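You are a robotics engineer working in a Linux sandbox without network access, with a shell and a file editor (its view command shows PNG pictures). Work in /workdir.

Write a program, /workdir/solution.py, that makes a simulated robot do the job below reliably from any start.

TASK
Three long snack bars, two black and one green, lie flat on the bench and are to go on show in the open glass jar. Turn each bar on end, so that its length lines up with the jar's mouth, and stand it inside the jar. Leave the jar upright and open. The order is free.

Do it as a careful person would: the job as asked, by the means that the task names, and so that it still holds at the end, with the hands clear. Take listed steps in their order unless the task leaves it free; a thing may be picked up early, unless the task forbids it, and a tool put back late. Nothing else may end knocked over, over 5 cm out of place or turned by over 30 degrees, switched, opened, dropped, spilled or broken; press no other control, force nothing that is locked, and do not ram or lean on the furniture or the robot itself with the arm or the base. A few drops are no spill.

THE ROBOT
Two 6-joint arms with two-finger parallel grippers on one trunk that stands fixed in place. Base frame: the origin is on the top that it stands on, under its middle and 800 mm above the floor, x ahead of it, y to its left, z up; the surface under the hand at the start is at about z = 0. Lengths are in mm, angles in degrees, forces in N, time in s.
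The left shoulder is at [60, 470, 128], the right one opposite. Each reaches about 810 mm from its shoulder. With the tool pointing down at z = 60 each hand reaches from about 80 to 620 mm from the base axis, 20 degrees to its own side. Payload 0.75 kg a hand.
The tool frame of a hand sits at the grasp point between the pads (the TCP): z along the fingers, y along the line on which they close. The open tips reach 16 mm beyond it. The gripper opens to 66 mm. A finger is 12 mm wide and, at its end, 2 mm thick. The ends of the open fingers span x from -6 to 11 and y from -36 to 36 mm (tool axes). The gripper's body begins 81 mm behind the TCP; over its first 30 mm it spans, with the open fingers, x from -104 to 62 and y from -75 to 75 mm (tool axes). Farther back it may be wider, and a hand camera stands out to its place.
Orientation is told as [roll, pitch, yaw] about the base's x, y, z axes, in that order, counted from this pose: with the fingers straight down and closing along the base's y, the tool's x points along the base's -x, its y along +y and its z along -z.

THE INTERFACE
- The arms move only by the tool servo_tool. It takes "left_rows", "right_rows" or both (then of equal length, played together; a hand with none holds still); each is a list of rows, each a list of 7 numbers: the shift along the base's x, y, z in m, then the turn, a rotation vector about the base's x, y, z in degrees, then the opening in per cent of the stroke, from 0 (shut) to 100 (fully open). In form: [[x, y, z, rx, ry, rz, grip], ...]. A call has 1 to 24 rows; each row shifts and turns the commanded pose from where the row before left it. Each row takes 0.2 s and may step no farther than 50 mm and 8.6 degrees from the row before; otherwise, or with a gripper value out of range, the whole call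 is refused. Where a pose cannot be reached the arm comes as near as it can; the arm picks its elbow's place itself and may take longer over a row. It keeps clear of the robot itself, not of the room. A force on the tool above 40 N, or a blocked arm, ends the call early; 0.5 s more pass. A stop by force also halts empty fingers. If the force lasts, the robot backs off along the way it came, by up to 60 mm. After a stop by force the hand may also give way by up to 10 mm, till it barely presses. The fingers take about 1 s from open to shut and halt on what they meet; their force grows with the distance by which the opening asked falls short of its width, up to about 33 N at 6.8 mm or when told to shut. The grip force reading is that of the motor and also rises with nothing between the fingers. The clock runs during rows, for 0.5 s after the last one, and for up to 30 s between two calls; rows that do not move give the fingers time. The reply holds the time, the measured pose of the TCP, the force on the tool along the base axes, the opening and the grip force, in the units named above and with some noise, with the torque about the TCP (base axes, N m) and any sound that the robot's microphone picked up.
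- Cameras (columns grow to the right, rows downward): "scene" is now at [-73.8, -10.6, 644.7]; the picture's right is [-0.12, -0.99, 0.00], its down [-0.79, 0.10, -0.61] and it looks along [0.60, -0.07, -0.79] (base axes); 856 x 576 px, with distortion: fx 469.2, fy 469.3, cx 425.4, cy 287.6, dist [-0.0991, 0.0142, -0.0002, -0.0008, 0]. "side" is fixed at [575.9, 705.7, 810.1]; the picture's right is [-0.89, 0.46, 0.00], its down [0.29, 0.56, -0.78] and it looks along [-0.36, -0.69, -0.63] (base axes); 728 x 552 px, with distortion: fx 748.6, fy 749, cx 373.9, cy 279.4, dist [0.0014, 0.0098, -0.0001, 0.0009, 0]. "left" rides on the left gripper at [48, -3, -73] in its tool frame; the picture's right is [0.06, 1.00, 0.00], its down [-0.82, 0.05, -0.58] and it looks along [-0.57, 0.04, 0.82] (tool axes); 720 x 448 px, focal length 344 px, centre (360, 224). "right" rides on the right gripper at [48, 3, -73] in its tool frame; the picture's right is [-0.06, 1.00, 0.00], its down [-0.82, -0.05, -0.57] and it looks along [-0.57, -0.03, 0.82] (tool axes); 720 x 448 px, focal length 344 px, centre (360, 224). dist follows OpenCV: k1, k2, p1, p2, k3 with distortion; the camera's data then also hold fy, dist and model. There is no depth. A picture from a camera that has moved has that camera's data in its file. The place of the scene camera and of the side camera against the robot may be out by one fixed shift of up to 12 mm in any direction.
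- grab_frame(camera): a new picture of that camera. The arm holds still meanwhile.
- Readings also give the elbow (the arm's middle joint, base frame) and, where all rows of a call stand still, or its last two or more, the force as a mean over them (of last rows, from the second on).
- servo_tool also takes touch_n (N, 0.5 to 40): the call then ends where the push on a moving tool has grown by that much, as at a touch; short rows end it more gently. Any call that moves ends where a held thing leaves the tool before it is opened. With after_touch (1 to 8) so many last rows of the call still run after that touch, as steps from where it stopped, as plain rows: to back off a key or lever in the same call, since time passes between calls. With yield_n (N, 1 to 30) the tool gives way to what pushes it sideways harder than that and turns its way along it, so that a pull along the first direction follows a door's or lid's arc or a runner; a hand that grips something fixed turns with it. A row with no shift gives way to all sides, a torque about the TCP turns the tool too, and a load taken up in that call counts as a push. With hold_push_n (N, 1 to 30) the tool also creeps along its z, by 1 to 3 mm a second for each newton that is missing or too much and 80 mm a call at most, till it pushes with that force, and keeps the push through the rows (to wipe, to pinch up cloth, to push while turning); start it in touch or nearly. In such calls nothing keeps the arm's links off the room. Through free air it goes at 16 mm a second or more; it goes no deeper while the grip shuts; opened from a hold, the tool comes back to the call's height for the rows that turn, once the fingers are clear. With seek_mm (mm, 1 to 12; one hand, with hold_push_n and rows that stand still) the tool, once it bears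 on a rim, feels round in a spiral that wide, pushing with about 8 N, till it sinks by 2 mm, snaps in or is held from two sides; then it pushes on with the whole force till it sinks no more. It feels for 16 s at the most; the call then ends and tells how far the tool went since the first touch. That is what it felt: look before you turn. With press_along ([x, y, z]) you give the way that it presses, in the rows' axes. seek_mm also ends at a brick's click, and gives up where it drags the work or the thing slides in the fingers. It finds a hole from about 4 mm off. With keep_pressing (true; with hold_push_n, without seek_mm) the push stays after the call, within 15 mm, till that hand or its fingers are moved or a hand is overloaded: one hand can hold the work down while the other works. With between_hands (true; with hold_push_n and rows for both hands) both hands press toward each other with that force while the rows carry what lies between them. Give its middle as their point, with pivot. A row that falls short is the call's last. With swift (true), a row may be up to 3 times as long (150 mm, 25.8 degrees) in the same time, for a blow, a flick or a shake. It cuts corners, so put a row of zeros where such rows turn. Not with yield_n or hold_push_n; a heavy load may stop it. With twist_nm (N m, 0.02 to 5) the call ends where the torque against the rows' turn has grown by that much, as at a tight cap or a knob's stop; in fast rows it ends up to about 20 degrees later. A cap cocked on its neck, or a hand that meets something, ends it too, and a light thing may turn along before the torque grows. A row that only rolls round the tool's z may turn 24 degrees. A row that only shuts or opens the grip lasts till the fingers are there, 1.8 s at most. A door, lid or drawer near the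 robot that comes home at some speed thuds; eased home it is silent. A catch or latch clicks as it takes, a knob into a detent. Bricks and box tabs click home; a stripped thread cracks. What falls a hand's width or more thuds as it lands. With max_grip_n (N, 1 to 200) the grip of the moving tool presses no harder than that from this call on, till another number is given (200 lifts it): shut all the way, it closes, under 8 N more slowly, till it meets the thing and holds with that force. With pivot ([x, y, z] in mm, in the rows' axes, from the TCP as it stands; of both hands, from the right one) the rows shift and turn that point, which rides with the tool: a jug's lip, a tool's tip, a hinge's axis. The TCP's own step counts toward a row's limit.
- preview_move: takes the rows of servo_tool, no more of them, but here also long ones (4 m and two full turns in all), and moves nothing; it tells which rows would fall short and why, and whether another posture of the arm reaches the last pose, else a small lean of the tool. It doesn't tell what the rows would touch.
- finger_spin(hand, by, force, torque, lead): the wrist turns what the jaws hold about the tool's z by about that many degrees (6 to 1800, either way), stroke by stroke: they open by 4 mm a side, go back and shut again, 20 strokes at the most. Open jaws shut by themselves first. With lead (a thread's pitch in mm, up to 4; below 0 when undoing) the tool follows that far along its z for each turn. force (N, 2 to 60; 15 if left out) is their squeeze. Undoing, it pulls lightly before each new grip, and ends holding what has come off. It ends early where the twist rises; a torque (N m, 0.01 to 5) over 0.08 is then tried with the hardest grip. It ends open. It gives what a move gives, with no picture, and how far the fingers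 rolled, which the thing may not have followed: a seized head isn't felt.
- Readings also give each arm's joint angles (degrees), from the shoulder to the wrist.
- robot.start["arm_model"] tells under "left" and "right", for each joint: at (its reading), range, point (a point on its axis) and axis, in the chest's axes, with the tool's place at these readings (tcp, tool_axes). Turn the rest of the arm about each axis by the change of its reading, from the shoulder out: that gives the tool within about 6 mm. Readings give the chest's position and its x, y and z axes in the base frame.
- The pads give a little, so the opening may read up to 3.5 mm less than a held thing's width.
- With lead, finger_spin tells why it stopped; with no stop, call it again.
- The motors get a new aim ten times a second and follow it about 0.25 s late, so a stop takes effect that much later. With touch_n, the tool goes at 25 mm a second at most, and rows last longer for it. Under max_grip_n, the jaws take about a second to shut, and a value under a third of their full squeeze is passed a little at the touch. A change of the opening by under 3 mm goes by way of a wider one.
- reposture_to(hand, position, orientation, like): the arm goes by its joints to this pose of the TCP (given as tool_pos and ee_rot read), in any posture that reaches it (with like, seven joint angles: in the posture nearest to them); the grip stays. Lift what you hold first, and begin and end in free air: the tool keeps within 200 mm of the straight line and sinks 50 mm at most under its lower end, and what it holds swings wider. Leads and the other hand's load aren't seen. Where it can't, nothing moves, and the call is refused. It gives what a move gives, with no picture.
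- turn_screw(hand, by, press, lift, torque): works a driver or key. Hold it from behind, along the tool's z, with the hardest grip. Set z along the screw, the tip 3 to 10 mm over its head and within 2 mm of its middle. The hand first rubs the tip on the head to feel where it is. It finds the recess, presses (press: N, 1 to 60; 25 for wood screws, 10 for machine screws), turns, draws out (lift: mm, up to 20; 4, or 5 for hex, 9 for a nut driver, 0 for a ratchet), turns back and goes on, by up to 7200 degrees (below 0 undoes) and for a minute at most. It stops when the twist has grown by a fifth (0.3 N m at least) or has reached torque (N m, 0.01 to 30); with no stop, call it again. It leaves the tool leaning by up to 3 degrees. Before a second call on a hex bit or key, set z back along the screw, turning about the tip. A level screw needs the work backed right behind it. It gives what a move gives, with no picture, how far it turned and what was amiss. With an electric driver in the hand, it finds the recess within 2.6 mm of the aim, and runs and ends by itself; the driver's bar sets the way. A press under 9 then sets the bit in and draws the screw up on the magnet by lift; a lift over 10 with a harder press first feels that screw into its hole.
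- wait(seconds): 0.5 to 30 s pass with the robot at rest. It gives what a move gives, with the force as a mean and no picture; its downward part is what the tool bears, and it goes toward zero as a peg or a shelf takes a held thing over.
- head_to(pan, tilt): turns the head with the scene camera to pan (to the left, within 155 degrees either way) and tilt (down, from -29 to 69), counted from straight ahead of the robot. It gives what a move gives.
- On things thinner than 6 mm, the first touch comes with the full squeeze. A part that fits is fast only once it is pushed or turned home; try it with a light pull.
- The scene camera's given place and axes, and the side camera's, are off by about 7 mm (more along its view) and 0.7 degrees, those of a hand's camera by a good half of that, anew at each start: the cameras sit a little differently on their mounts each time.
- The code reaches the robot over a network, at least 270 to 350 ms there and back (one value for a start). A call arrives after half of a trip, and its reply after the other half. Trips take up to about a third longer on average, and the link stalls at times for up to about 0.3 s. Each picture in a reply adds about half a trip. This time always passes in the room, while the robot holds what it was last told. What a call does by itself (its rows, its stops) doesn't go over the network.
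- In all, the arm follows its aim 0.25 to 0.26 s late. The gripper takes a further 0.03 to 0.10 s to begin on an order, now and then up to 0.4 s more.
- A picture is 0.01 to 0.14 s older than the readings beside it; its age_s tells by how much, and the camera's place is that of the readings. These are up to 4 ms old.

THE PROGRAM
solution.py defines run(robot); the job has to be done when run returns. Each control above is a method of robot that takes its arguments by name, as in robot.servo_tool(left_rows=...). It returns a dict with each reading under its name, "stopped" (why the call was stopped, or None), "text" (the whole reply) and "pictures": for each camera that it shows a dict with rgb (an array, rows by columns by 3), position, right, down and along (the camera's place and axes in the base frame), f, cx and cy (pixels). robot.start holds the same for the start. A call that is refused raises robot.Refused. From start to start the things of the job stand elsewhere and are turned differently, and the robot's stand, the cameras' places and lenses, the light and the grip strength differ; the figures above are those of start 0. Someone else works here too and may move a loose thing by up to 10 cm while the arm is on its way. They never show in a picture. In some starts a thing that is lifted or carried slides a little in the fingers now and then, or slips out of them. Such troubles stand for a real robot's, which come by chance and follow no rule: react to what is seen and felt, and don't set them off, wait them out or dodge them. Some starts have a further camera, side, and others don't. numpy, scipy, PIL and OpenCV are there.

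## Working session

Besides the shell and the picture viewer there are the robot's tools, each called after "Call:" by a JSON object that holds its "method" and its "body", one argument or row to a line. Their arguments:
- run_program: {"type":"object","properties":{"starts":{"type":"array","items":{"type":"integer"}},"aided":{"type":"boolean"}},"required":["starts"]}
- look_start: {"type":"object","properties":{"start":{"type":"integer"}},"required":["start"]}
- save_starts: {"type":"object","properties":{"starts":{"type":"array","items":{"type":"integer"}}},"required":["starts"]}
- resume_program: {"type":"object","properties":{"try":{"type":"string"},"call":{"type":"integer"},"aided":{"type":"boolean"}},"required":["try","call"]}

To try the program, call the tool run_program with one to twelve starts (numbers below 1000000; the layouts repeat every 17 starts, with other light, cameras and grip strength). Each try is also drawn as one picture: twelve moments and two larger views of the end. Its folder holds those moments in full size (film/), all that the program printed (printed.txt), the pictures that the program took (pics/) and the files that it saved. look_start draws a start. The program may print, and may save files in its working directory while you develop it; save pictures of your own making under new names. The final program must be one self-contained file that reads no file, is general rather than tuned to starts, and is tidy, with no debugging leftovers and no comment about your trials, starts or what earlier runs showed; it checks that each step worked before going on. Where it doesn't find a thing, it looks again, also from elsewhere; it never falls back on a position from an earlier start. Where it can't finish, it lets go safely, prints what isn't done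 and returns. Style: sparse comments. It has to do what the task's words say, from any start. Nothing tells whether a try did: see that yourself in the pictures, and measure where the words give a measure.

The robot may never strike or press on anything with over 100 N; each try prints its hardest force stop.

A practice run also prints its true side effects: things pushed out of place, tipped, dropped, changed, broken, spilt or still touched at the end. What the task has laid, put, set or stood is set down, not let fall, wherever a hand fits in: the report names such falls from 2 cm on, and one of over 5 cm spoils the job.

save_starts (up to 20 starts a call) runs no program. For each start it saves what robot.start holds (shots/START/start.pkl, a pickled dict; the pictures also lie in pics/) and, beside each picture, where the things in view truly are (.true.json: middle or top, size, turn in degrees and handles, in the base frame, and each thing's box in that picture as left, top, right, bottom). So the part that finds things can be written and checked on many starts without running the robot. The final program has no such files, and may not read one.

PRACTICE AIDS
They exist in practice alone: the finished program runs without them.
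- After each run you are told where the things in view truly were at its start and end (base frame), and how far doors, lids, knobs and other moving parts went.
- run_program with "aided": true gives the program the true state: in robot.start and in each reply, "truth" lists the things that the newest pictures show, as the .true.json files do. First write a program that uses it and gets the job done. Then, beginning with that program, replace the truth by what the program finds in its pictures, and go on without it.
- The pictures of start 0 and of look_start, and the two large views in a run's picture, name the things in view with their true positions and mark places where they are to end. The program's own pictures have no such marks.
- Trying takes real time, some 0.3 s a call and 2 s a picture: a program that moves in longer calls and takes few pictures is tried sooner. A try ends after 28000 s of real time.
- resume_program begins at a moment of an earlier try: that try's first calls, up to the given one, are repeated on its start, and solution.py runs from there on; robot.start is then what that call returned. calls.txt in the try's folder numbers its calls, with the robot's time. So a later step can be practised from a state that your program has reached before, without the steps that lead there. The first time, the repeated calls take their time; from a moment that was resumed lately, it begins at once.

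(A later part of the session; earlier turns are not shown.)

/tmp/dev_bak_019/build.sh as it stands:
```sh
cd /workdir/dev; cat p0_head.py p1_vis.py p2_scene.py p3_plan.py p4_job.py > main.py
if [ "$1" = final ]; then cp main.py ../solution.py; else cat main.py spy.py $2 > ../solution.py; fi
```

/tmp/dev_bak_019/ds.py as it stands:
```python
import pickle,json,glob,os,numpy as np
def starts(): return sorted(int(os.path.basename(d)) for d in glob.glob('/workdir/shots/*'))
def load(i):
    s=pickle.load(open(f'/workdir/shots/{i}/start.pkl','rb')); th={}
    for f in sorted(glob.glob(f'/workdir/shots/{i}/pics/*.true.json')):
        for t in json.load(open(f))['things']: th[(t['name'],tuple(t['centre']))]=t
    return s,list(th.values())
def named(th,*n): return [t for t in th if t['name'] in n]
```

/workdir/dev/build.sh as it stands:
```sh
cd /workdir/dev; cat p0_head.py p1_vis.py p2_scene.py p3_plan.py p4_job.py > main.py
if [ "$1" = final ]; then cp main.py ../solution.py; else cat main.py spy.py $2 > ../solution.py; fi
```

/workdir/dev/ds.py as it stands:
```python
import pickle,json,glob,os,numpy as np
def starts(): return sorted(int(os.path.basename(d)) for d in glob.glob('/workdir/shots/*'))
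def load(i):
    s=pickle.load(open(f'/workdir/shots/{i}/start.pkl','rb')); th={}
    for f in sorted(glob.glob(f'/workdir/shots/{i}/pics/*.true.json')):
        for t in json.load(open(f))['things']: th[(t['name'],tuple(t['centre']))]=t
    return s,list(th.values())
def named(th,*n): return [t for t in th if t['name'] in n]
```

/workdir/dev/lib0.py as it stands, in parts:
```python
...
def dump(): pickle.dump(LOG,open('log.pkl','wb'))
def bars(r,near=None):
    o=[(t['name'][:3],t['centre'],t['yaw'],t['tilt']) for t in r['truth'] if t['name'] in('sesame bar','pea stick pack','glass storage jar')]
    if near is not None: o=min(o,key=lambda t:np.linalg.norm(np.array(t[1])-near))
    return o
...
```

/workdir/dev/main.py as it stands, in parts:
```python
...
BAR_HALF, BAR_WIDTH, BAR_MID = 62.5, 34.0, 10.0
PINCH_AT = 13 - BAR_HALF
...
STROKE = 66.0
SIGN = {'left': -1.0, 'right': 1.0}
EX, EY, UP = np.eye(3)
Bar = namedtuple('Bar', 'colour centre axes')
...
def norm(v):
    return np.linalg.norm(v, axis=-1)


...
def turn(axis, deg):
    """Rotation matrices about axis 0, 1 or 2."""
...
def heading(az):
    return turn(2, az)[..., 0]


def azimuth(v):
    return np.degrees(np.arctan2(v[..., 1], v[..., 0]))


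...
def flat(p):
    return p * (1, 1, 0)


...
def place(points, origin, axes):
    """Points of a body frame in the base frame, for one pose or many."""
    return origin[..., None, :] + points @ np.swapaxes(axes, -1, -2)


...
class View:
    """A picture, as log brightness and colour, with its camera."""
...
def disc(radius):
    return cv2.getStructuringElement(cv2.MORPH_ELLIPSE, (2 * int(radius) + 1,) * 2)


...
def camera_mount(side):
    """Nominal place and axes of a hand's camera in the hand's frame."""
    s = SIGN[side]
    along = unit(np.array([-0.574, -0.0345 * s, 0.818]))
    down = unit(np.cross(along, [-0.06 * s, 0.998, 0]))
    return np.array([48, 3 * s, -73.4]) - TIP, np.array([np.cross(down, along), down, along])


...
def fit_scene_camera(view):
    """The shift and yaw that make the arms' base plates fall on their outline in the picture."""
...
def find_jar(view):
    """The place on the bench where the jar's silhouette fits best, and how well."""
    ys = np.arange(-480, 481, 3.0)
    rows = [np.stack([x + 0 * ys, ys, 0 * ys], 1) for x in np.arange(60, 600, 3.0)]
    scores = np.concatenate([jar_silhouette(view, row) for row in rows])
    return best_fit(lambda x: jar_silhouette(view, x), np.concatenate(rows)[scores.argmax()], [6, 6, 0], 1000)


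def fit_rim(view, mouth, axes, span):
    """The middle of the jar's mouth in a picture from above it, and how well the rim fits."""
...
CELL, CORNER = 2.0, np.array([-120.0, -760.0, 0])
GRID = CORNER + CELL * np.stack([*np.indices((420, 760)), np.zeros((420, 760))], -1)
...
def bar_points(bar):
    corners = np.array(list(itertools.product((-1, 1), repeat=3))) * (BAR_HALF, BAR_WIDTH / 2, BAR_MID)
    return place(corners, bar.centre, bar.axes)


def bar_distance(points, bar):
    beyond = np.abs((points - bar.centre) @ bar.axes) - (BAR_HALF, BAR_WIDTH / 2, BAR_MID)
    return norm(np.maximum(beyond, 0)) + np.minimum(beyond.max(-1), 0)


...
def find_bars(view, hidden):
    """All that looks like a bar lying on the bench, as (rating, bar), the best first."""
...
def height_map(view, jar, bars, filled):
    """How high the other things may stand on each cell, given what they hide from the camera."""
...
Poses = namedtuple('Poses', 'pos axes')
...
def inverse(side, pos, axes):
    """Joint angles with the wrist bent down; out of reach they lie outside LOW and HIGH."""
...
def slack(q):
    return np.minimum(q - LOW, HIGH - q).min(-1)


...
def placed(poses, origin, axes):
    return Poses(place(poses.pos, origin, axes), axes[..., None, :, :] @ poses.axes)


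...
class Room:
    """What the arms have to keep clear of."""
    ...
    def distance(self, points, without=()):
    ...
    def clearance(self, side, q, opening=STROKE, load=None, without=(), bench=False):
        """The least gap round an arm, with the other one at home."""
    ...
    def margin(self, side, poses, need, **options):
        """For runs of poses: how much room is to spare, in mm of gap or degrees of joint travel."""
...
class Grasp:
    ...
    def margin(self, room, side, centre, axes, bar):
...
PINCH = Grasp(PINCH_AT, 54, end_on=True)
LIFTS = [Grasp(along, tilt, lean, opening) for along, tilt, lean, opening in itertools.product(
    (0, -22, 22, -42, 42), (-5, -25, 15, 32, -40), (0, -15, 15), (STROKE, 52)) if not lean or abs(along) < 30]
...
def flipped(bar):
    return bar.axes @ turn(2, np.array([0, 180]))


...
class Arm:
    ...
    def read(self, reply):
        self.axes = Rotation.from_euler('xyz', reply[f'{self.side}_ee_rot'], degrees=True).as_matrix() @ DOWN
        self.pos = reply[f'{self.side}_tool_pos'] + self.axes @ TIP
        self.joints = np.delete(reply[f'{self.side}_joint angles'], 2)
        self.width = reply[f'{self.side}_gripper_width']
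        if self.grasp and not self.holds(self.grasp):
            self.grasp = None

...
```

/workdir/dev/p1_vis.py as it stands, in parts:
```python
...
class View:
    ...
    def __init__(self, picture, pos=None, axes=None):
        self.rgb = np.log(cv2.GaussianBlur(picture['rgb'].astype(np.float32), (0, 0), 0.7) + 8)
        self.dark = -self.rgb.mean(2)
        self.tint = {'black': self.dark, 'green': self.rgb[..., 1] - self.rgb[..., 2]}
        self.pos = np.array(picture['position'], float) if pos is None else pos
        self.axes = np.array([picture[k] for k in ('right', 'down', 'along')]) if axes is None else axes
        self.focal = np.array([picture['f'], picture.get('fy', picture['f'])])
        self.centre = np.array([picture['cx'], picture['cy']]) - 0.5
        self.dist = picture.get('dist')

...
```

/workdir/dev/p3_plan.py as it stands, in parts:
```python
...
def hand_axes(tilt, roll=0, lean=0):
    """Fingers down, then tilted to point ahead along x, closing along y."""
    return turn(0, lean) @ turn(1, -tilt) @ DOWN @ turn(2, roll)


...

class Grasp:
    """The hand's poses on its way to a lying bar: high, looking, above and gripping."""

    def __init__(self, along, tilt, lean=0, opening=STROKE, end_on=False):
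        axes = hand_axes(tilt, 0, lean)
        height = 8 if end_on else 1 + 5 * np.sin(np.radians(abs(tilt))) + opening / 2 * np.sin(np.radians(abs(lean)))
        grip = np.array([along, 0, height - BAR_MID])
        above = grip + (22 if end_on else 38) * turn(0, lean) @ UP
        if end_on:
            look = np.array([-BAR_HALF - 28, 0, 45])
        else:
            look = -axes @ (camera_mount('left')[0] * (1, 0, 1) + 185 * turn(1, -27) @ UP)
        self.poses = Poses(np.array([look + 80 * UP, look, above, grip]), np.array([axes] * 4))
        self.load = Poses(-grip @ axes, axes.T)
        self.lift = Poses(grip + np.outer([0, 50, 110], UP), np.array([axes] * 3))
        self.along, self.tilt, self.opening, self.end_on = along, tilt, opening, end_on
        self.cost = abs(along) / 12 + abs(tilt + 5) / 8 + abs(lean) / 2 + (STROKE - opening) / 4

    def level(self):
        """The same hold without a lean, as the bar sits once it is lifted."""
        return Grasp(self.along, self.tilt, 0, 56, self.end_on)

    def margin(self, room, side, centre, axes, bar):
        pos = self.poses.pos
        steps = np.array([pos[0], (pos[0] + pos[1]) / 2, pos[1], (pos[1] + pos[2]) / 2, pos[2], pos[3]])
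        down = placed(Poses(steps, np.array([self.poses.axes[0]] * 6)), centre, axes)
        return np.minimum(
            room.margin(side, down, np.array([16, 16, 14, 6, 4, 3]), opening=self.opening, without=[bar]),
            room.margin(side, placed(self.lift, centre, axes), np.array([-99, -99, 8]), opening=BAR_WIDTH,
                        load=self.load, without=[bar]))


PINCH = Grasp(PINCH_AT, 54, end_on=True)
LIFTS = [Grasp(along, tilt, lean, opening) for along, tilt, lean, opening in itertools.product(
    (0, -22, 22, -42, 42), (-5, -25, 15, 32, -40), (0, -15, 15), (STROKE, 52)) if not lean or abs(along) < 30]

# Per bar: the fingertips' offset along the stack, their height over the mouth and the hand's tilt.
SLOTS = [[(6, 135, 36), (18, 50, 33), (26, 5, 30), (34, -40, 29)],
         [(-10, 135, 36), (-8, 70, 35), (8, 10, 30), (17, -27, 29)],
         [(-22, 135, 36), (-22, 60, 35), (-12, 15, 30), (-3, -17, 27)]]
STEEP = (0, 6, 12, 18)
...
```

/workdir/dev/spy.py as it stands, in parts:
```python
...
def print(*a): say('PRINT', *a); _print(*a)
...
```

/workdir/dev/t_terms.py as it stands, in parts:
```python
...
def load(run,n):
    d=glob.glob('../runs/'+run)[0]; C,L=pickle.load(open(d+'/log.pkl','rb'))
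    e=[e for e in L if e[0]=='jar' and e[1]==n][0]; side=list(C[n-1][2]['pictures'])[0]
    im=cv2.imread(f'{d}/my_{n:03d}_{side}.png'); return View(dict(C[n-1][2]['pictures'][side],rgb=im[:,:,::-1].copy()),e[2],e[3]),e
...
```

View /workdir/runs/031_start2002/film.png

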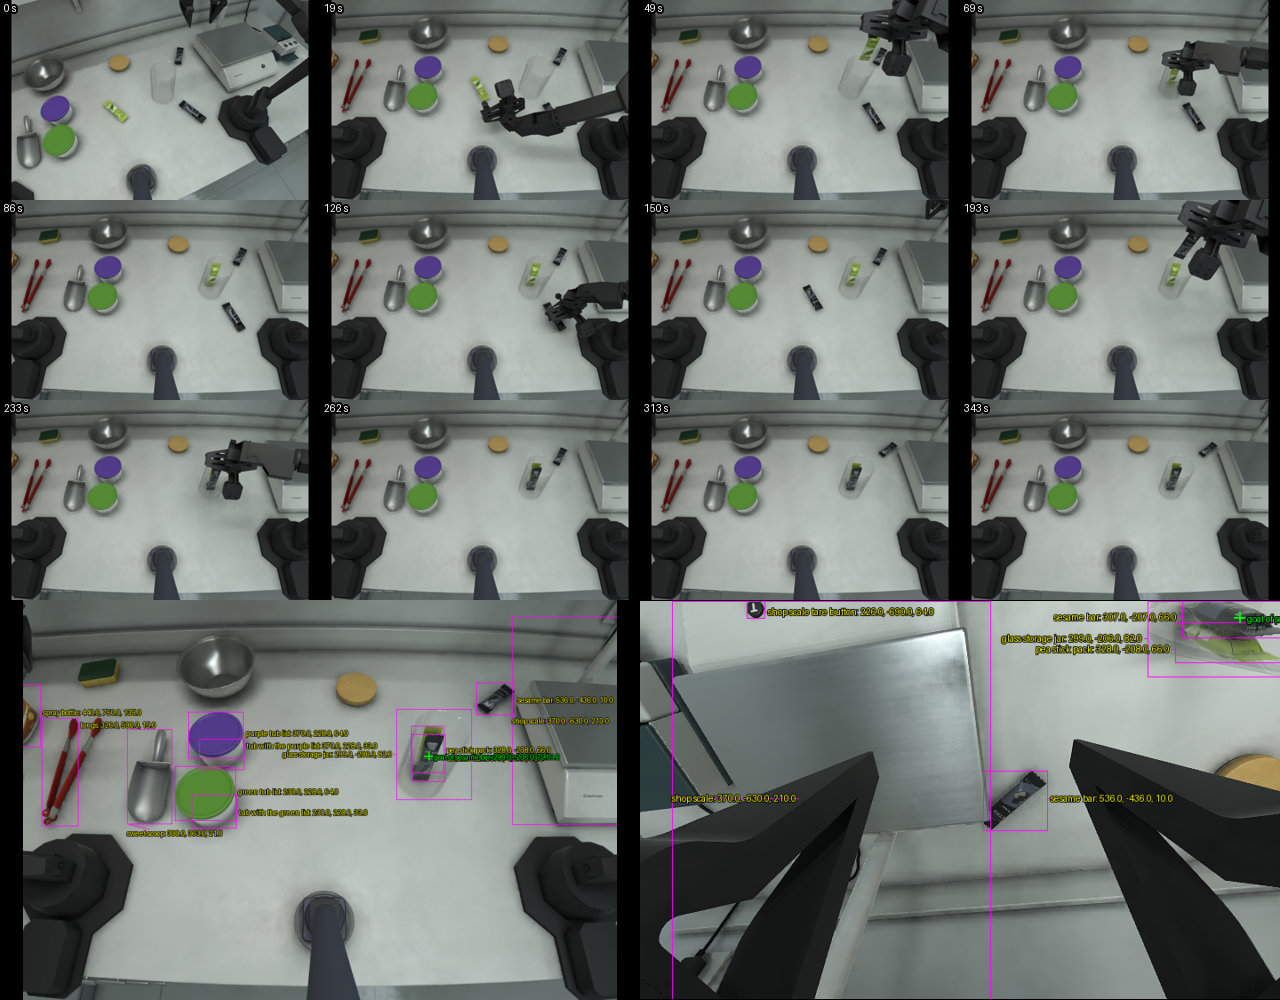

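```bash
cd /workdir/runs; ls 031_start2002 031_start2002/pics | tr '\n' ' '; echo; ls 031_start2005/pics | tr '\n' ' '; cat ../dev/fake.py
```

```text
031_start2002: calls.txt film film.png pics printed.txt solution.py  031_start2002/pics: 000_left.json 000_left.png 000_right.json 000_right.png 000_scene.json 000_scene.png 000_side.json 000_side.png 003_scene.json 003_scene.png 009_right.json 009_right.png 013_right.json 013_right.png 023_right.json 023_right.png 027_right.json 027_right.png 031_right.json 031_right.png 034_right.json 034_right.png 043_right.json 043_right.png 047_scene.json 047_scene.png 054_right.json 054_right.png 076_scene.json 076_scene.png 082_right.json 082_right.png 086_right.json 086_right.png 095_right.json 095_right.png 100_right.json 100_right.png 103_right.json 103_right.png 109_right.json 109_right.png 117_right.json 117_right.png 121_scene.json 121_scene.png 126_right.json 126_right.png 139_scene.json 139_scene.png 140_scene.json 140_scene.png 141_scene.json 141_scene.png 142_scene.json 142_scene.png 
000_left.json 000_left.png 000_right.json 000_right.png 000_scene.json 000_scene.png 000_side.json 000_side.png 003_scene.json 003_scene.png 009_left.json 009_left.png 013_left.json 013_left.png 021_left.json 021_left.png 024_left.json 024_left.png 027_left.json 027_left.png 030_left.json 030_left.png 040_left.json 040_left.png 043_scene.json 043_scene.png 050_left.json 050_left.png 054_scene.json 054_scene.png 059_left.json 059_left.png 081_scene.json 081_scene.png 086_left.json 086_left.png 089_left.json 089_left.png 096_left.json 096_left.png 098_left.json 098_left.png 101_scene.json 101_scene.png 105_left.json 105_left.png 107_scene.json 107_scene.png 111_left.json 111_left.png 113_left.json 113_left.png 116_left.json 116_left.png 119_left.json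 119_left.png 127_left.json 127_left.png 129_scene.json 129_scene.png 134_left.json 134_left.png 151_scene.json 151_scene.png 156_left.json 156_left.png 159_left.json 159_left.png 167_left.json 167_left.png 169_scene.json 169_scene.png 172_left.json 172_left.png 175_left.json 175_left.png 177_left.json 177_left.png 180_scene.json 180_scene.png 183_left.json 183_left.png 185_left.json 185_left.png 189_left.json 189_left.png 191_left.json 191_left.png 193_left.json 193_left.png 196_scene.json 196_scene.png 199_left.json 199_left.png 201_left.json 201_left.png 204_left.json 204_left.png 207_left.json 207_left.png 214_left.json 214_left.png 216_scene.json 216_scene.png from ds import *
import time,sys
exec(open('main.py').read())
np.set_printoptions(suppress=True,precision=0)
M=pickle.load(open('maps2.pkl','rb'))
class Fake:
    Refused=RuntimeError
    def __init__(s,i,bars=None,jar=None):
        s.start=load(i)[0]; s.r={k:v for k,v in s.start.items() if k!='pictures'}
        s.jar=M[i][0] if jar is None else jar; s.H=M[i][2].astype(float); s.bars=[Bar(b[0],b[1],turn(2,b[2])) for b in M[i][1]] if bars is None else bars; s.held=None; s.rows=0; s.log=[]; s.ins=0
    def servo_tool(s,max_grip_n=None,touch_n=None,**kw):
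        (k,rows),=kw.items(); side=k[:-5]; assert 1<=len(rows)<=24
        p=np.array(s.r[side+'_tool_pos'],float); R=Rotation.from_euler('xyz',s.r[side+'_ee_rot'],degrees=True).as_matrix()@DOWN
        for row in rows:
            row=np.array(row); assert norm(row[:3])<=.05 and norm(row[3:6])<=8.6,row; s.rows+=1
            p=p+row[:3]*1000; R=Rotation.from_rotvec(row[3:6],degrees=True).as_matrix()@R; q=inverse(side,p+R@TIP,R)
            if slack(q)<-3: s.log.append(f'LIMIT{q}')
        tip=p+R@TIP; w=row[6]*.66
        if w==0:
            if s.held is None:
                b=min(s.bars,key=lambda b:bar_distance(tip,b)); s.bars=[x for x in s.bars if x is not b]; s.held=(b.colour,(b.centre-tip)@R,R.T@b.axes)
            w=33.3
        elif s.held is not None:
            c=tip+R@s.held[1]; A=R@s.held[2]
            if c[2]<40: s.bars.append(Bar(s.held[0],flat(c)+10*UP,turn(2,azimuth(A[:,0]))))
            else: s.ins+=1
            s.held=None
        s.r.update({side+'_tool_pos':p,side+'_ee_rot':Rotation.from_matrix(R@DOWN).as_euler('xyz',degrees=True),side+'_joint angles':np.insert(q,2,0),side+'_gripper_width':w,'stopped':None})
        return s.r
def survey(job):
    f=job.robot; job.room=Room(f.H,f.jar,f.bars); job.eye=np.array([-74,0,645.]); job.upright=True
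Job.survey=survey; Arm.look=lambda a:None
fit_droop=lambda *a:0; fit_bar=lambda v,b,*a,**k:(b,1); fit_rim=lambda v,m,a,*s:(m,1); fit_lean=lambda *a:(np.eye(3),1); contents=lambda *a:dict(black=.2,green=.2)
def spy(name,fn):
    f=getattr(Job,name)
    def g(job,*a): job.robot.log.append(fn(job,*a)); return f(job,*a)
    setattr(Job,name,g)
spy('take',lambda j,a,b,A,g:f'{a.side[0]}:{b.colour[0]}'+('' if g.end_on else f'({g.along},{g.tilt},{g.opening:.0f})'))
spy('lay',lambda j,a,c,A:f'>{c[:2]}@{azimuth(A[:,0]):.0f}')
spy('stand',lambda j,a:f'S{j.stack:.0f}')
def go(f,i):
    global print
    t=time.time(); import builtins
    print=lambda *a: f.log.append('!'+str(a[0]))
    run(f); print=builtins.print
    print(i,'OK' if f.ins==3 else 'FAIL',f.rows,round(time.time()-t),' '.join(f.log)[:230],flush=True)
if __name__=='__main__':
    for i in map(int,sys.argv[1:]): go(Fake(i),i)
```

```bash
cd /workdir/dev; cat > pic.py <<'EOF'
import json,cv2,numpy as np
def pic(run,name):
    d=f'/workdir/runs/{run}/pics/{name}'; j=json.load(open(d+'.json'))
    j['rgb']=cv2.imread(d+'.png')[:,:,::-1].copy(); return j
EOF
cat ../runs/031_start2002/pics/139_scene.json | head -c 600; echo; cat > t_2002.py <<'EOF'
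from main import *
from pic import pic
np.set_printoptions(suppress=True,precision=0,linewidth=200)
view=View(pic('031_start2002','139_scene')); fix,q=fit_scene_camera(view); view.pos, view.axes = view.pos + fix[:3], view.axes @ turn(2, fix[3]).T
jar,q=find_jar(view); bars=[b for r,b in find_bars(view,False) if r>.7 and norm(flat(b.centre-jar))>130]; print(jar,[(b.centre,azimuth(b.axes[:,0])) for b in bars])
H=height_map(view,jar,bars,True); room=Room(H,jar,bars); bar=bars[0]
im=cv2.applyColorMap(np.clip(H*1.5,0,255).astype('u1'),cv2.COLORMAP_JET); im[bar_distance(GRID+10*UP,bar)<0]=255
cv2.imwrite('../pics/z.png',im[::-1,::-1])
out=[]
for g in LIFTS+[PINCH]:
  for ax in flipped(bar):
    pos=g.poses.pos; steps=np.array([pos[0],(pos[0]+pos[1])/2,pos[1],(pos[1]+pos[2])/2,pos[2],pos[3]])
    P=placed(Poses(steps,np.array([g.poses.axes[0]]*6)),bar.centre,ax); q=inverse('right',*P)
    c=room.clearance('right',q,opening=g.opening,without=[bar])
    out.append((min(slack(q)[3:].min(),c[3:].min()),g.along,g.tilt,g.opening,round(float(azimuth(ax[:,0]))),slack(q),c))
for o in sorted(out,key=lambda o:-o[0])[:8]: print(*o[1:])
print(*out[-1][1:]);print(*out[-2][1:])
EOF
python t_2002.py
```

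```text
{"position": [-86.2, 0.0, 631.5], "right": [0.0003, -1.0, 0.0], "down": [-0.8832, -0.0002, -0.4689], "along": [0.4689, 0.0001, -0.8832], "f": 502.1, "cx": 425.4, "cy": 287.6, "fy": 502.2, "dist": [-0.0991, 0.0142, -0.0002, -0.0008, 0], "model": "radial", "age_s": 0.034}
[ 295. -205.   -0.] [(array([ 532., -434.,   10.]), np.float64(129.91761579981804))]
42 -40 52 130 [51. 47. 42. 40. 38. 34.] [-17.  19.  33.  35.  43.  42.]
-42 32 66.0 -50 [51. 46. 40. 39. 37. 32.] [10. 20. 52. 45. 33. 33.]
-42 32 52 -50 [51. 46. 40. 39. 37. 32.] [10. 20. 52. 49. 37. 37.]
42 -40 66.0 130 [51. 47. 42. 40. 38. 34.] [-17.  19.  26.  29.  37.  37.]
22 -40 52 130 [51. 47. 42. 39. 37. 33.] [-17.  19.  33.  29.  26.  26.]
22 -40 52 130 [35. 40. 38. 37. 36. 34.] [-18.  -4.   8.  25.  37.  28.]
42 -25 52 130 [46. 50. 44. 41. 37. 32.] [-22.  -9.   1.  24.  32.  32.]
22 -40 66.0 130 [35. 40. 38. 37. 37. 34.] [-18.  -4.   8.  24.  33.  24.]
-49.5 54 66.0 -50 [47. 48. 41. 41. 40. 36.] [ 51.  19. -12.   0.  19.  14.]
-49.5 54 66.0 130 [-21. -18. -16. -16. -16. -16.] [-34. -32. -31. -26. -28. -33.]
```

View /workdir/pics/z.png

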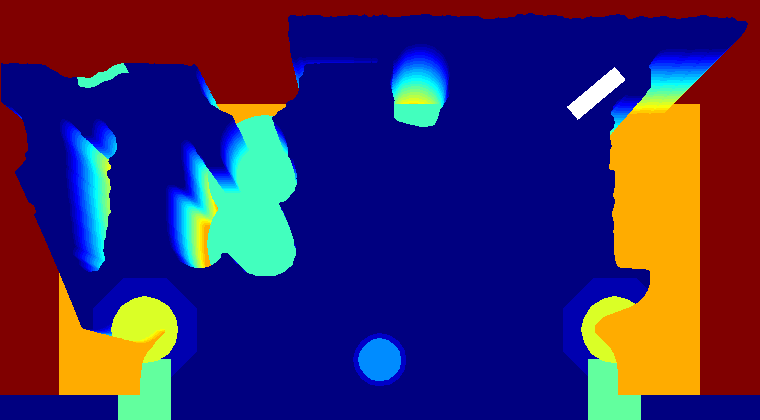

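```bash
cd /workdir/dev; cat > t_moved.py <<'EOF'
import sys,time,pickle
exec(open('main.py').read())
np.set_printoptions(suppress=True,precision=0)
M=pickle.load(open('maps2.pkl','rb'))
def rooms(i):
    H=M[i][2].astype(float)
    return [Room(np.where(H>75,H,ndimage.grey_erosion(H,footprint=disc(s/CELL))),M[i][0]) for s in (0,6,12)]
def feasible(room,bar,grasps):
    for g in grasps:
        for side in (('left','right') if bar.centre[1]>0 else ('right','left')):
            if g.margin(room,side,bar.centre,flipped(bar),bar).max()>0: return g
if __name__=='__main__':
  bad=[];n=0;lv=[0,0,0]
  for i in range(int(sys.argv[1]),17,2):
    R=rooms(i); bars=[Bar(b[0],b[1],turn(2,b[2])) for b in M[i][1]]; rng=np.random.default_rng(i)
    for k,b in enumerate(bars):
        for t in range(30):
            nb=Bar(b.colour,b.centre+rng.uniform(50,100)*heading(rng.uniform(0,360)),b.axes@turn(2,rng.uniform(-35,35)))
            R[2].bars=[x for x in bars if x is not b]; R[1].bars=R[2].bars
            body=place(np.array([[x,y,0] for x in np.linspace(-60,60,9) for y in (-15,15)]),nb.centre,nb.axes)
            if R[1].distance(body).min()<3 or nb.centre[0]<-20: continue
            n+=1
            for j,r in enumerate(R):
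                r.bars=[nb]
                if feasible(r,nb,sorted(LIFTS,key=lambda g:g.cost)+[PINCH]): lv[j]+=1; break
            else: bad.append((i,nb.colour,nb.centre,float(azimuth(nb.axes[:,0])))); print(i,nb.centre[:2],round(float(azimuth(nb.axes[:,0]))%180),flush=True)
  print(n,lv,len(bad)); pickle.dump(bad,open(f'/tmp/bad{sys.argv[1]}.pkl','wb'))
EOF
time (timeout 560 python t_moved.py 0 > /tmp/a.log &  timeout 560 python t_moved.py 1 > /tmp/b.log; wait); cat /tmp/a.log /tmp/b.log | paste -sd';' | cut -c1-3000
```

```text
0 [ 207. -394.] 2;0 [ 320. -425.] 26;0 [ 337. -426.] 172;0 [ 378. -405.] 34;2 [ 391. -381.] 91;2 [ 287. -392.] 88;2 [ 73. 194.] 22;4 [ 478. -398.] 16;4 [ 366. -422.] 1;4 [ 483. -405.] 15;4 [241. -96.] 5;6 [ 492. -375.] 18;8 [  98. -333.] 133;8 [ 461. -428.] 179;8 [ 442. -418.] 10;8 [217. -84.] 63;10 [335.   1.] 77;10 [453.  -5.] 51;10 [373. -10.] 50;10 [185. 521.] 86;12 [ 170. -366.] 177;14 [ 269. -151.] 1;14 [ 241. -134.] 23;14 [ 227. -132.] 164;16 [214. 195.] 161;16 [200. 399.] 19;16 [189. 432.] 46;690 [663, 0, 0] 27;1 [ 340. -303.] 86;1 [ 88. -67.] 70;1 [117. -78.] 93;3 [ 413. -404.] 36;3 [ 382. -413.] 31;3 [ 145. -384.] 138;7 [ 277. -335.] 168;7 [ 267. -329.] 19;9 [ 405. -373.] 12;9 [ 406. -371.] 13;9 [ 133. -181.] 8;9 [ 164. -174.] 168;9 [ 115. -178.] 39;9 [ 232. -180.] 15;13 [ 257. -295.] 25;13 [ 126. -346.] 179;13 [ 563. -439.] 131;13 [ 559. -313.] 170;13 [ 526. -319.] 143;13 [ 518. -312.] 127;13 [ 549. -381.] 147;13 [ 510. -299.] 148;13 [ 481. -443.] 164;13 [ 560. -333.] 115;13 [ 573. -402.] 124;15 [ 351. -405.] 115;15 [ 492. -420.] 104;15 [  86. -190.] 28;15 [ 234. -237.] 160;15 [ 255. -225.] 171;551 [519, 0, 2] 30
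real	1m46.339s
user	3m9.539s
sys	0m0.758s
```

```bash
cd /workdir/dev; python - <<'EOF'
s=open('p3_plan.py').read()
old=s[s.index("class Grasp:"):s.index("# Per bar:")]
new='''class Grasp:
    """The hand's poses on its way to a lying bar: high, looking, above and gripping (or, shut, touching its back)."""

    def __init__(self, along, tilt, lean=0, opening=STROKE, end_on=False):
        axes = hand_axes(tilt, 0, lean)
        height = 1 + 5 * np.sin(np.radians(abs(tilt))) + opening / 2 * np.sin(np.radians(abs(lean)))
        grip = np.array([along, 0, (8 if end_on else height) + (-BAR_MID if opening else BAR_MID)])
        above = grip + (22 if end_on else 38) * turn(0, lean) @ UP
        if end_on:
            look = np.array([-BAR_HALF - 28, 0, 45])
        else:
            look = -axes @ (camera_mount('left')[0] * (1, 0, 1) + 185 * turn(1, -27) @ UP)
        high = look + 80 * (UP if end_on else -axes @ UP)
        self.poses = Poses(np.array([high, look, above, grip]), np.array([axes] * 4))
        self.load = Poses(-grip @ axes, axes.T)
        self.lift = Poses(grip + np.outer([0, 50, 110], UP), np.array([axes] * 3))
        self.along, self.tilt, self.opening, self.end_on = along, tilt, opening, end_on
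        self.cost = abs(along) / 12 + abs(tilt + 5) / 8 + abs(lean) / 2 + (STROKE - opening) / 4

    def level(self):
        """The same hold without a lean, as the bar sits once it is lifted."""
        return Grasp(self.along, self.tilt, 0, 56, self.end_on)

    def margin(self, room, side, centre, axes, bar):
        def run(pos):
            return placed(Poses(np.array(pos), np.array([self.poses.axes[0]] * len(pos))), centre, axes)
        high, look, above, grip = self.poses.pos
        return np.min([
            room.margin(side, run([high, (high + look) / 2, look]), np.array([16, 16, 14]), without=[bar]),
            room.margin(side, run([look, (look + above) / 2, above, grip]), np.array([14, 6, 4, 3]),
                        opening=self.opening, without=[bar]),
            room.margin(side, run(grip + np.outer([0, 50, 110], UP)), np.array([-99, -99, 8]),
                        opening=min(self.opening, BAR_WIDTH), load=self.load, without=[bar])], 0)


PINCH = Grasp(PINCH_AT, 54, end_on=True)
LIFTS = [Grasp(along, tilt, lean, opening) for along, tilt, lean, opening in itertools.product(
    (0, -22, 22, -42, 42), (-5, -25, 15, 32, -40), (0, -15, 15), (STROKE, 52)) if not lean or abs(along) < 30]
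DRAGS = [Grasp(along, tilt, lean, 0) for along, tilt, lean in itertools.product(
    (0, -24, 24), (-5, -30, 20, 40), (0, -15, 15, -32, 32))]

'''
s=s.replace(old,new.replace("        self.lift = Poses(grip + np.outer([0, 50, 110], UP), np.array([axes] * 3))\n",""))
open('p3_plan.py','w').write(s)
EOF
grep -n "\.lift" p*.py; sh build.sh final
cat > t_moved2.py <<'EOF'
from t_moved import *
B=pickle.load(open('/tmp/bad0.pkl','rb'))+pickle.load(open('/tmp/bad1.pkl','rb')); B=sorted(B,key=lambda b:b[0])
last=None;n=[0,0,0]
for i,c,p,az in B:
    if i!=last: r=rooms(i)[0]; last=i
    bar=Bar(c,p,turn(2,az)); r.bars=[bar]
    if feasible(r,bar,LIFTS+[PINCH]): n[0]+=1
    elif feasible(r,bar,DRAGS): n[1]+=1
    else: n[2]+=1; print(i,p[:2],round(az%180),'jar',r.jar[:2], r.distance(bar_points(bar),[bar]).min().round())
print(n)
EOF
python t_moved2.py
```

```text
0 [ 207. -394.] 2 jar [390. -44.] 0.0
0 [ 320. -425.] 26 jar [390. -44.] 0.0
0 [ 337. -426.] 172 jar [390. -44.] 4.0
0 [ 378. -405.] 34 jar [390. -44.] 4.0
1 [ 340. -303.] 86 jar [154.  33.] 2.0
1 [ 88. -67.] 70 jar [154.  33.] 6.0
1 [117. -78.] 93 jar [154.  33.] 4.0
2 [ 391. -381.] 91 jar [416. -35.] 8.0
2 [ 287. -392.] 88 jar [416. -35.] 2.0
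2 [ 73. 194.] 22 jar [416. -35.] 0.0
3 [ 413. -404.] 36 jar [ 204. -103.] 2.0
3 [ 382. -413.] 31 jar [ 204. -103.] 0.0
3 [ 145. -384.] 138 jar [ 204. -103.] 14.0
4 [241. -96.] 5 jar [318. -23.] 3.0
7 [ 277. -335.] 168 jar [349. -35.] 6.0
7 [ 267. -329.] 19 jar [349. -35.] 10.0
8 [  98. -333.] 133 jar [ 260. -163.] 3.0
8 [217. -84.] 63 jar [ 260. -163.] 8.0
9 [ 405. -373.] 12 jar [ 210. -108.] 10.0
9 [ 133. -181.] 8 jar [ 210. -108.] 0.0
9 [ 164. -174.] 168 jar [ 210. -108.] 15.0
9 [ 115. -178.] 39 jar [ 210. -108.] 7.0
9 [ 232. -180.] 15 jar [ 210. -108.] 34.0
10 [335.   1.] 77 jar [146. 265.] 6.0
10 [453.  -5.] 51 jar [146. 265.] 3.0
10 [373. -10.] 50 jar [146. 265.] 2.0
10 [185. 521.] 86 jar [146. 265.] 2.0
12 [ 170. -366.] 177 jar [ 368. -125.] 0.0
13 [ 257. -295.] 25 jar [ 297. -203.] 1.0
13 [ 126. -346.] 179 jar [ 297. -203.] 6.0
13 [ 563. -439.] 131 jar [ 297. -203.] 36.0
13 [ 481. -443.] 164 jar [ 297. -203.] 0.0
13 [ 560. -333.] 115 jar [ 297. -203.] 80.0
13 [ 573. -402.] 124 jar [ 297. -203.] 45.0
14 [ 269. -151.] 1 jar [381. 219.] 2.0
14 [ 241. -134.] 23 jar [381. 219.] 4.0
14 [ 227. -132.] 164 jar [381. 219.] 8.0
15 [ 351. -405.] 115 jar [ 194. -145.] 2.0
15 [ 492. -420.] 104 jar [ 194. -145.] 0.0
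15 [  86. -190.] 28 jar [ 194. -145.] 5.0
15 [ 234. -237.] 160 jar [ 194. -145.] 7.0
15 [ 255. -225.] 171 jar [ 194. -145.] 4.0
16 [214. 195.] 161 jar [180. 282.] 4.0
16 [200. 399.] 19 jar [180. 282.] 4.0
16 [189. 432.] 46 jar [180. 282.] 0.0
[5, 7, 45]
```

```bash
cd /workdir/dev; cat > t_moved3.py <<'EOF'
from t_moved import *
np.set_printoptions(linewidth=200)
for i,x,y,az in eval(sys.argv[1]):
    room=rooms(i)[0]; bar=Bar('black',np.array([x,y,10.]),turn(2,az)); room.bars=[bar]; out=[]
    for g in DRAGS:
      for ax in flipped(bar):
       for side in SIGN:
        P=placed(g.poses,bar.centre,ax); q=inverse(side,*P)
        c=np.r_[room.clearance(side,q[:2],without=[bar]),room.clearance(side,q[2:],opening=0,without=[bar])]
        lean=round(float(np.degrees(np.arcsin(g.poses.axes[0][1,2]))))
        out.append((min(slack(q).min(),(c-(16,14,4,3)).min()),side,g.along,g.tilt,lean,round(float(azimuth(ax[:,0]))),slack(q),c))
    print(i,x,y,az)
    for o in sorted(out,key=lambda o:-o[0])[:3]: print('   ',*o[1:])
EOF
python t_moved3.py "[(0,337,-426,172),(7,267,-329,19),(9,232,-180,15),(13,560,-333,115),(13,563,-439,131),(14,227,-132,164),(3,145,-384,138),(15,234,-237,160)]"
```

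```text
0 337 -426 172
    right -24 20 -30 -8 [33. 33. 36. 31.] [96. 50. 55. 37.]
    right 0 20 -30 -8 [33. 33. 39. 34.] [96. 50. 50. 30.]
    right 0 -30 27 172 [37. 37. 31. 26.] [96. 46. 50. 30.]
7 267 -329 19
    right -24 -5 32 -161 [27. 38. 39. 41.] [92. 61. 66. 35.]
    right 0 -5 32 -161 [27. 38. 41. 37.] [92. 61. 58. 29.]
    right 0 -5 -32 19 [21. 36. 41. 44.] [92. 42. 58. 36.]
9 232 -180 15
    right 24 -30 27 15 [22. 35. 39. 41.] [60. 39. 46. 27.]
    right 0 -30 27 15 [22. 35. 41. 45.] [60. 39. 42. 22.]
    right 24 -5 32 15 [41. 33. 37. 30.] [73. 40. 40. 19.]
13 560 -333 115
    right 0 -5 32 -65 [25. 14. 14. 11.] [30. 41. 29. 37.]
    right -24 -5 32 -65 [25. 14. 12.  9.] [30. 41. 41. 43.]
    right 0 20 30 -65 [28. 18. 13. 10.] [22. 41. 55. 58.]
13 563 -439 131
    right -24 40 0 -49 [51. 40. 38. 35.] [34. 53. 26. 27.]
    right 0 40 0 -49 [51. 40. 37. 33.] [34. 53. 23. 19.]
    right 24 40 0 -49 [51. 40. 36. 32.] [34. 53. 16. 13.]
14 227 -132 164
    left 0 -5 32 164 [25. 25. 27. 24.] [81. 42. 56. 34.]
    left -24 -5 -32 -16 [42. 34. 28. 22.] [81. 60. 62. 32.]
    left -24 -5 32 164 [25. 25. 27. 22.] [81. 42. 50. 27.]
3 145 -384 138
    right 24 -5 -32 -42 [18. 32. 34. 28.] [72. 26. 33. 13.]
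    right -24 -5 32 138 [18. 33. 33. 27.] [84. 28. 33. 13.]
    right 24 -5 32 138 [18. 33. 34. 27.] [84. 28. 31. 11.]
15 234 -237 160
    right 0 -30 27 -20 [33. 30. 31. 32.] [46. 55. 63. 47.]
    right 24 -30 27 -20 [33. 30. 35. 36.] [46. 55. 70. 65.]
    right 0 -30 13 -20 [31. 43. 41. 40.] [85. 42. 54. 46.]
```

```bash
cd /workdir/dev; python - <<'EOF'
import cv2,numpy as np
ims=[]
for n in (21,96,98,105,111,167,175,177,183,191,193,199):
    im=cv2.imread(f'../runs/031_start2005/pics/{n:03d}_left.png'); im=np.clip((im.astype(float)-np.median(im))*2+170,0,255).astype('u1')[:330,170:550].copy()
    cv2.putText(im,str(n),(5,20),0,.7,(0,0,255),2); ims.append(im)
cv2.imwrite('../pics/z.png',np.vstack([np.hstack(ims[i:i+4]) for i in range(0,12,4)]))
EOF
```

```text
(no output)
```

View /workdir/pics/z.png

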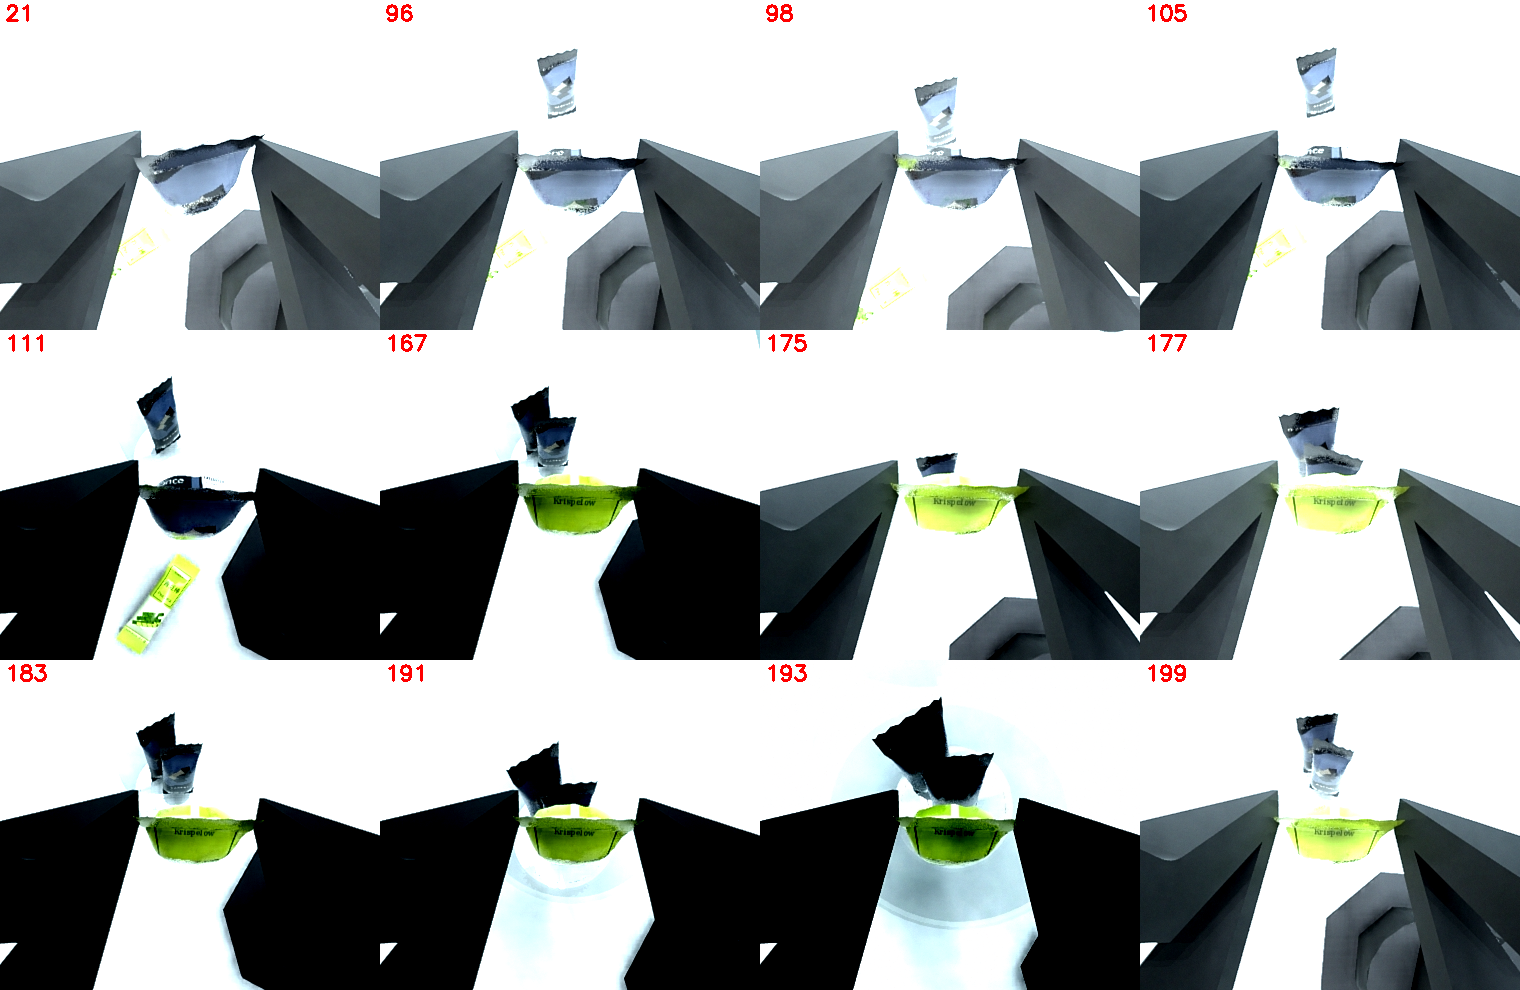

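```bash
cd /workdir/dev; python - <<'EOF'
import cv2,numpy as np
ims=[]
for n in (98,105,167,177,193,30):
    im=cv2.imread(f'../runs/031_start2005/pics/{n:03d}_left.png'); m=np.median(im[20:120,200:520],(0,1)); print(n,m,(im[20:120,200:520]>=254).mean().round(2))
    im=np.clip((im.astype(float)-m)*5+150,0,255).astype('u1')[:330,150:570].copy()
    cv2.putText(im,str(n),(5,20),0,.7,(0,0,255),2); ims.append(im)
cv2.imwrite('../pics/z.png',np.vstack([np.hstack(ims[i:i+3]) for i in range(0,6,3)]))
EOF
```

```text
98 [255. 255. 254.] 0.81
105 [255. 255. 254.] 0.78
167 [255. 255. 254.] 0.71
177 [255. 255. 255.] 0.84
193 [255. 255. 254.] 0.73
30 [255. 251. 231.] 0.36
```

View /workdir/pics/z.png

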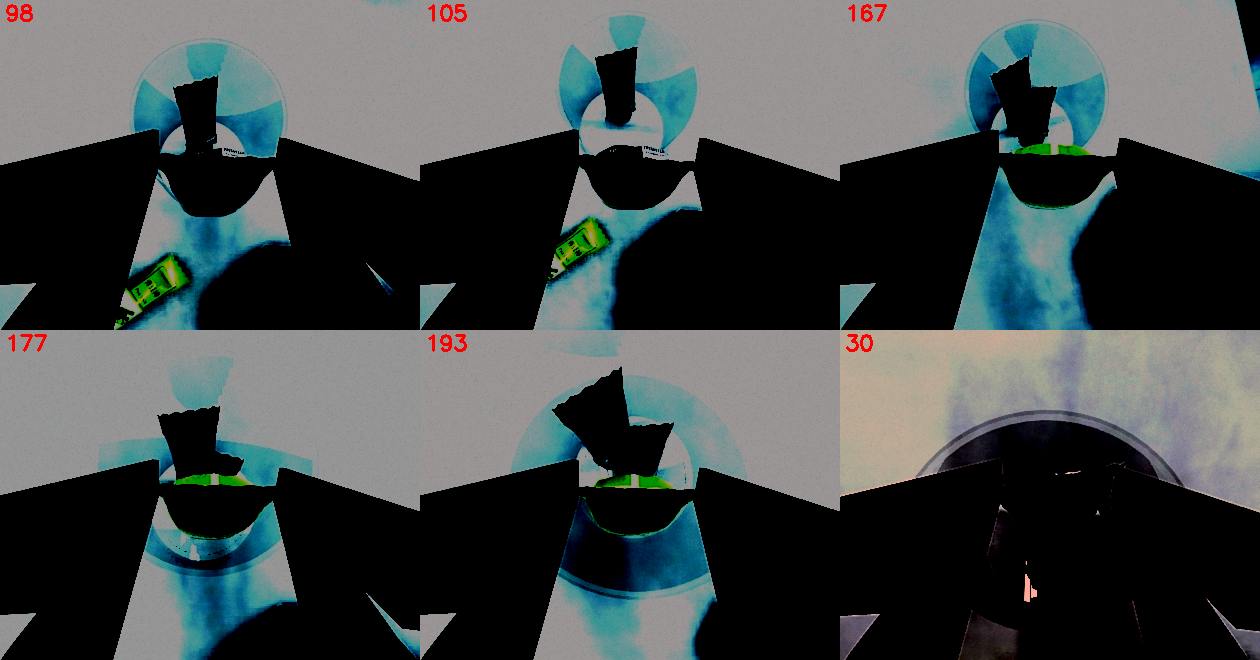

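```bash
cd /workdir/dev; python - <<'EOF'
import cv2,numpy as np,glob,json
for d in sorted(glob.glob('../runs/02[468]*')+glob.glob('../runs/03[01]*')):
    r=[]
    for f in sorted(glob.glob(d+'/pics/*_[lr]*.json')):
        j=json.load(open(f))
        if 'true' in f or j['along'][2]>-.9 or j['position'][2]<240 or '000' in f[-16:]: continue
        im=cv2.imread(f[:-4]+'png'); w=im[20:130,200:520]
        r.append(((w.min(2)>=252).mean(),(w.max(2)>=254).mean(),np.median(w),im.mean()))
    r=np.array(r); 
    if r[:,1].max()>.3: print(d[8:],len(r),'all clipped>30%:',(r[:,0]>.3).sum(),'one clipped>30%:',(r[:,1]>.3).sum(),'median',np.percentile(r[:,2],[0,50,100]),'mean',np.percentile(r[:,3],[0,50,100]).round())
EOF
```

```text
026_start1041 15 all clipped>30%: 1 one clipped>30%: 1 median [196. 217. 246.] mean [132. 149. 171.]
028_start1054 15 all clipped>30%: 0 one clipped>30%: 1 median [159. 178. 191.] mean [112. 121. 146.]
031_start2005 27 all clipped>30%: 20 one clipped>30%: 27 median [238. 255. 255.] mean [138. 147. 174.]
```

```bash
cd /workdir/dev; cat > t_over.py <<'EOF'
from main import *
from pic import pic
np.set_printoptions(suppress=True,precision=0,linewidth=200)
ims=[]
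for n in (96,98,105,111,113,116,167,172,175,177,183,185,189,191,193,199,201,204,207):
    p=pic('031_start2005',f'{n:03d}_left'); v=View(p); out=[]; h=v.pos[2]-164
    for mode in (0,1):
        if mode: v.dark=-v.rgb.min(2)
        m,q=fit_rim(v,np.array([178,284,164.]),np.eye(3),26); out+=[m-(178,284,164),round(q,2)]
    print(n,round(h),*out,flush=True)
EOF
python t_over.py
```

```text
96 250 [-3. 19. -6.] 0.3 [ -2. -21.  13.] 0.42
98 224 [ -4. -19.  10.] 0.31 [ -2. -17.  16.] 0.49
105 249 [-3. 18. -7.] 0.32 [-3. 18. -6.] 0.31
111 250 [ -4. -20.  13.] 0.44 [ -4. -17.  16.] 0.69
113 243 [ -5. -17.   8.] 0.37 [ -5. -17.   8.] 0.49
116 172 [ -5. -14.  14.] 0.76 [ -5. -14.  14.] 0.77
167 250 [-6. 12. -4.] 0.32 [ -4. -19.  13.] 0.55
172 248 [ -3. -19.  16.] 0.43 [ -3. -19.  16.] 0.65
175 244 [ -5. -18. -23.] 0.35 [ -4. -17.  16.] 0.46
177 160 [ -4. -12. -10.] 0.28 [ -4. -12. -10.] 0.32
183 249 [ -5. -21.  10.] 0.35 [ -4. -20.  12.] 0.56
185 234 [ -5. -16.  15.] 0.39 [ -5. -16.  15.] 0.53
189 247 [ -6. -16.  11.] 0.37 [ -5. -16.  16.] 0.47
191 171 [ -4. -13.  15.] 0.47 [ -4. -13.  15.] 0.67
193 126 [-5. -9. -3.] 0.24 [-5. -9. -2.] 0.27
199 250 [ -3. -18.  16.] 0.39 [ -3. -19.  15.] 0.62
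201 242 [ -4. -17.  17.] 0.57 [ -4. -17.  16.] 0.66
204 169 [ -7. -14. -11.] 0.27 [ -3. -13.  15.] 0.68
207 124 [ -6. -12.  10.] 0.56 [ -6. -12.  10.] 0.65
```

```bash
cd /workdir/dev; python - <<'EOF'
s=open('p1_vis.py').read()
old="        self.dark = -self.rgb.mean(2)\n"
new="""        overexposed = (picture['rgb'].max(2) > 253).mean() > 0.1
        self.dark = -(self.rgb.min(2) if overexposed else self.rgb.mean(2))
"""
assert old in s; open('p1_vis.py','w').write(s.replace(old,new))
EOF
ls ../runs/031_start2007/pics/*.png | xargs -n1 basename | tr '\n' ' '; python - <<'EOF'
import cv2,glob,numpy as np
f=sorted(glob.glob('/workdir/runs/031_start2007/pics/*_scene.png'))[1:]
ims=[]
for x in f:
    im=cv2.imread(x)[130:370,40:340].copy(); cv2.putText(im,x[-13:-10],(5,20),0,.7,(0,0,255),2); ims.append(im)
while len(ims)%4: ims.append(ims[0]*0)
cv2.imwrite('/workdir/pics/z.png',np.vstack([np.hstack(ims[i:i+4]) for i in range(0,len(ims),4)]))
EOF
```

```text
000_left.png 000_right.png 000_scene.png 000_side.png 004_scene.png 011_left.png 015_left.png 024_left.png 027_left.png 032_left.png 036_left.png 045_left.png 048_scene.png 053_left.png 085_scene.png 090_left.png 093_left.png 100_left.png 102_left.png 105_left.png 110_left.png 118_left.png 121_scene.png 126_right.png 136_scene.png 141_right.png 159_scene.png 164_left.png 167_left.png 178_left.png 180_left.png 183_left.png 188_left.png 196_left.png 198_scene.png 
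```

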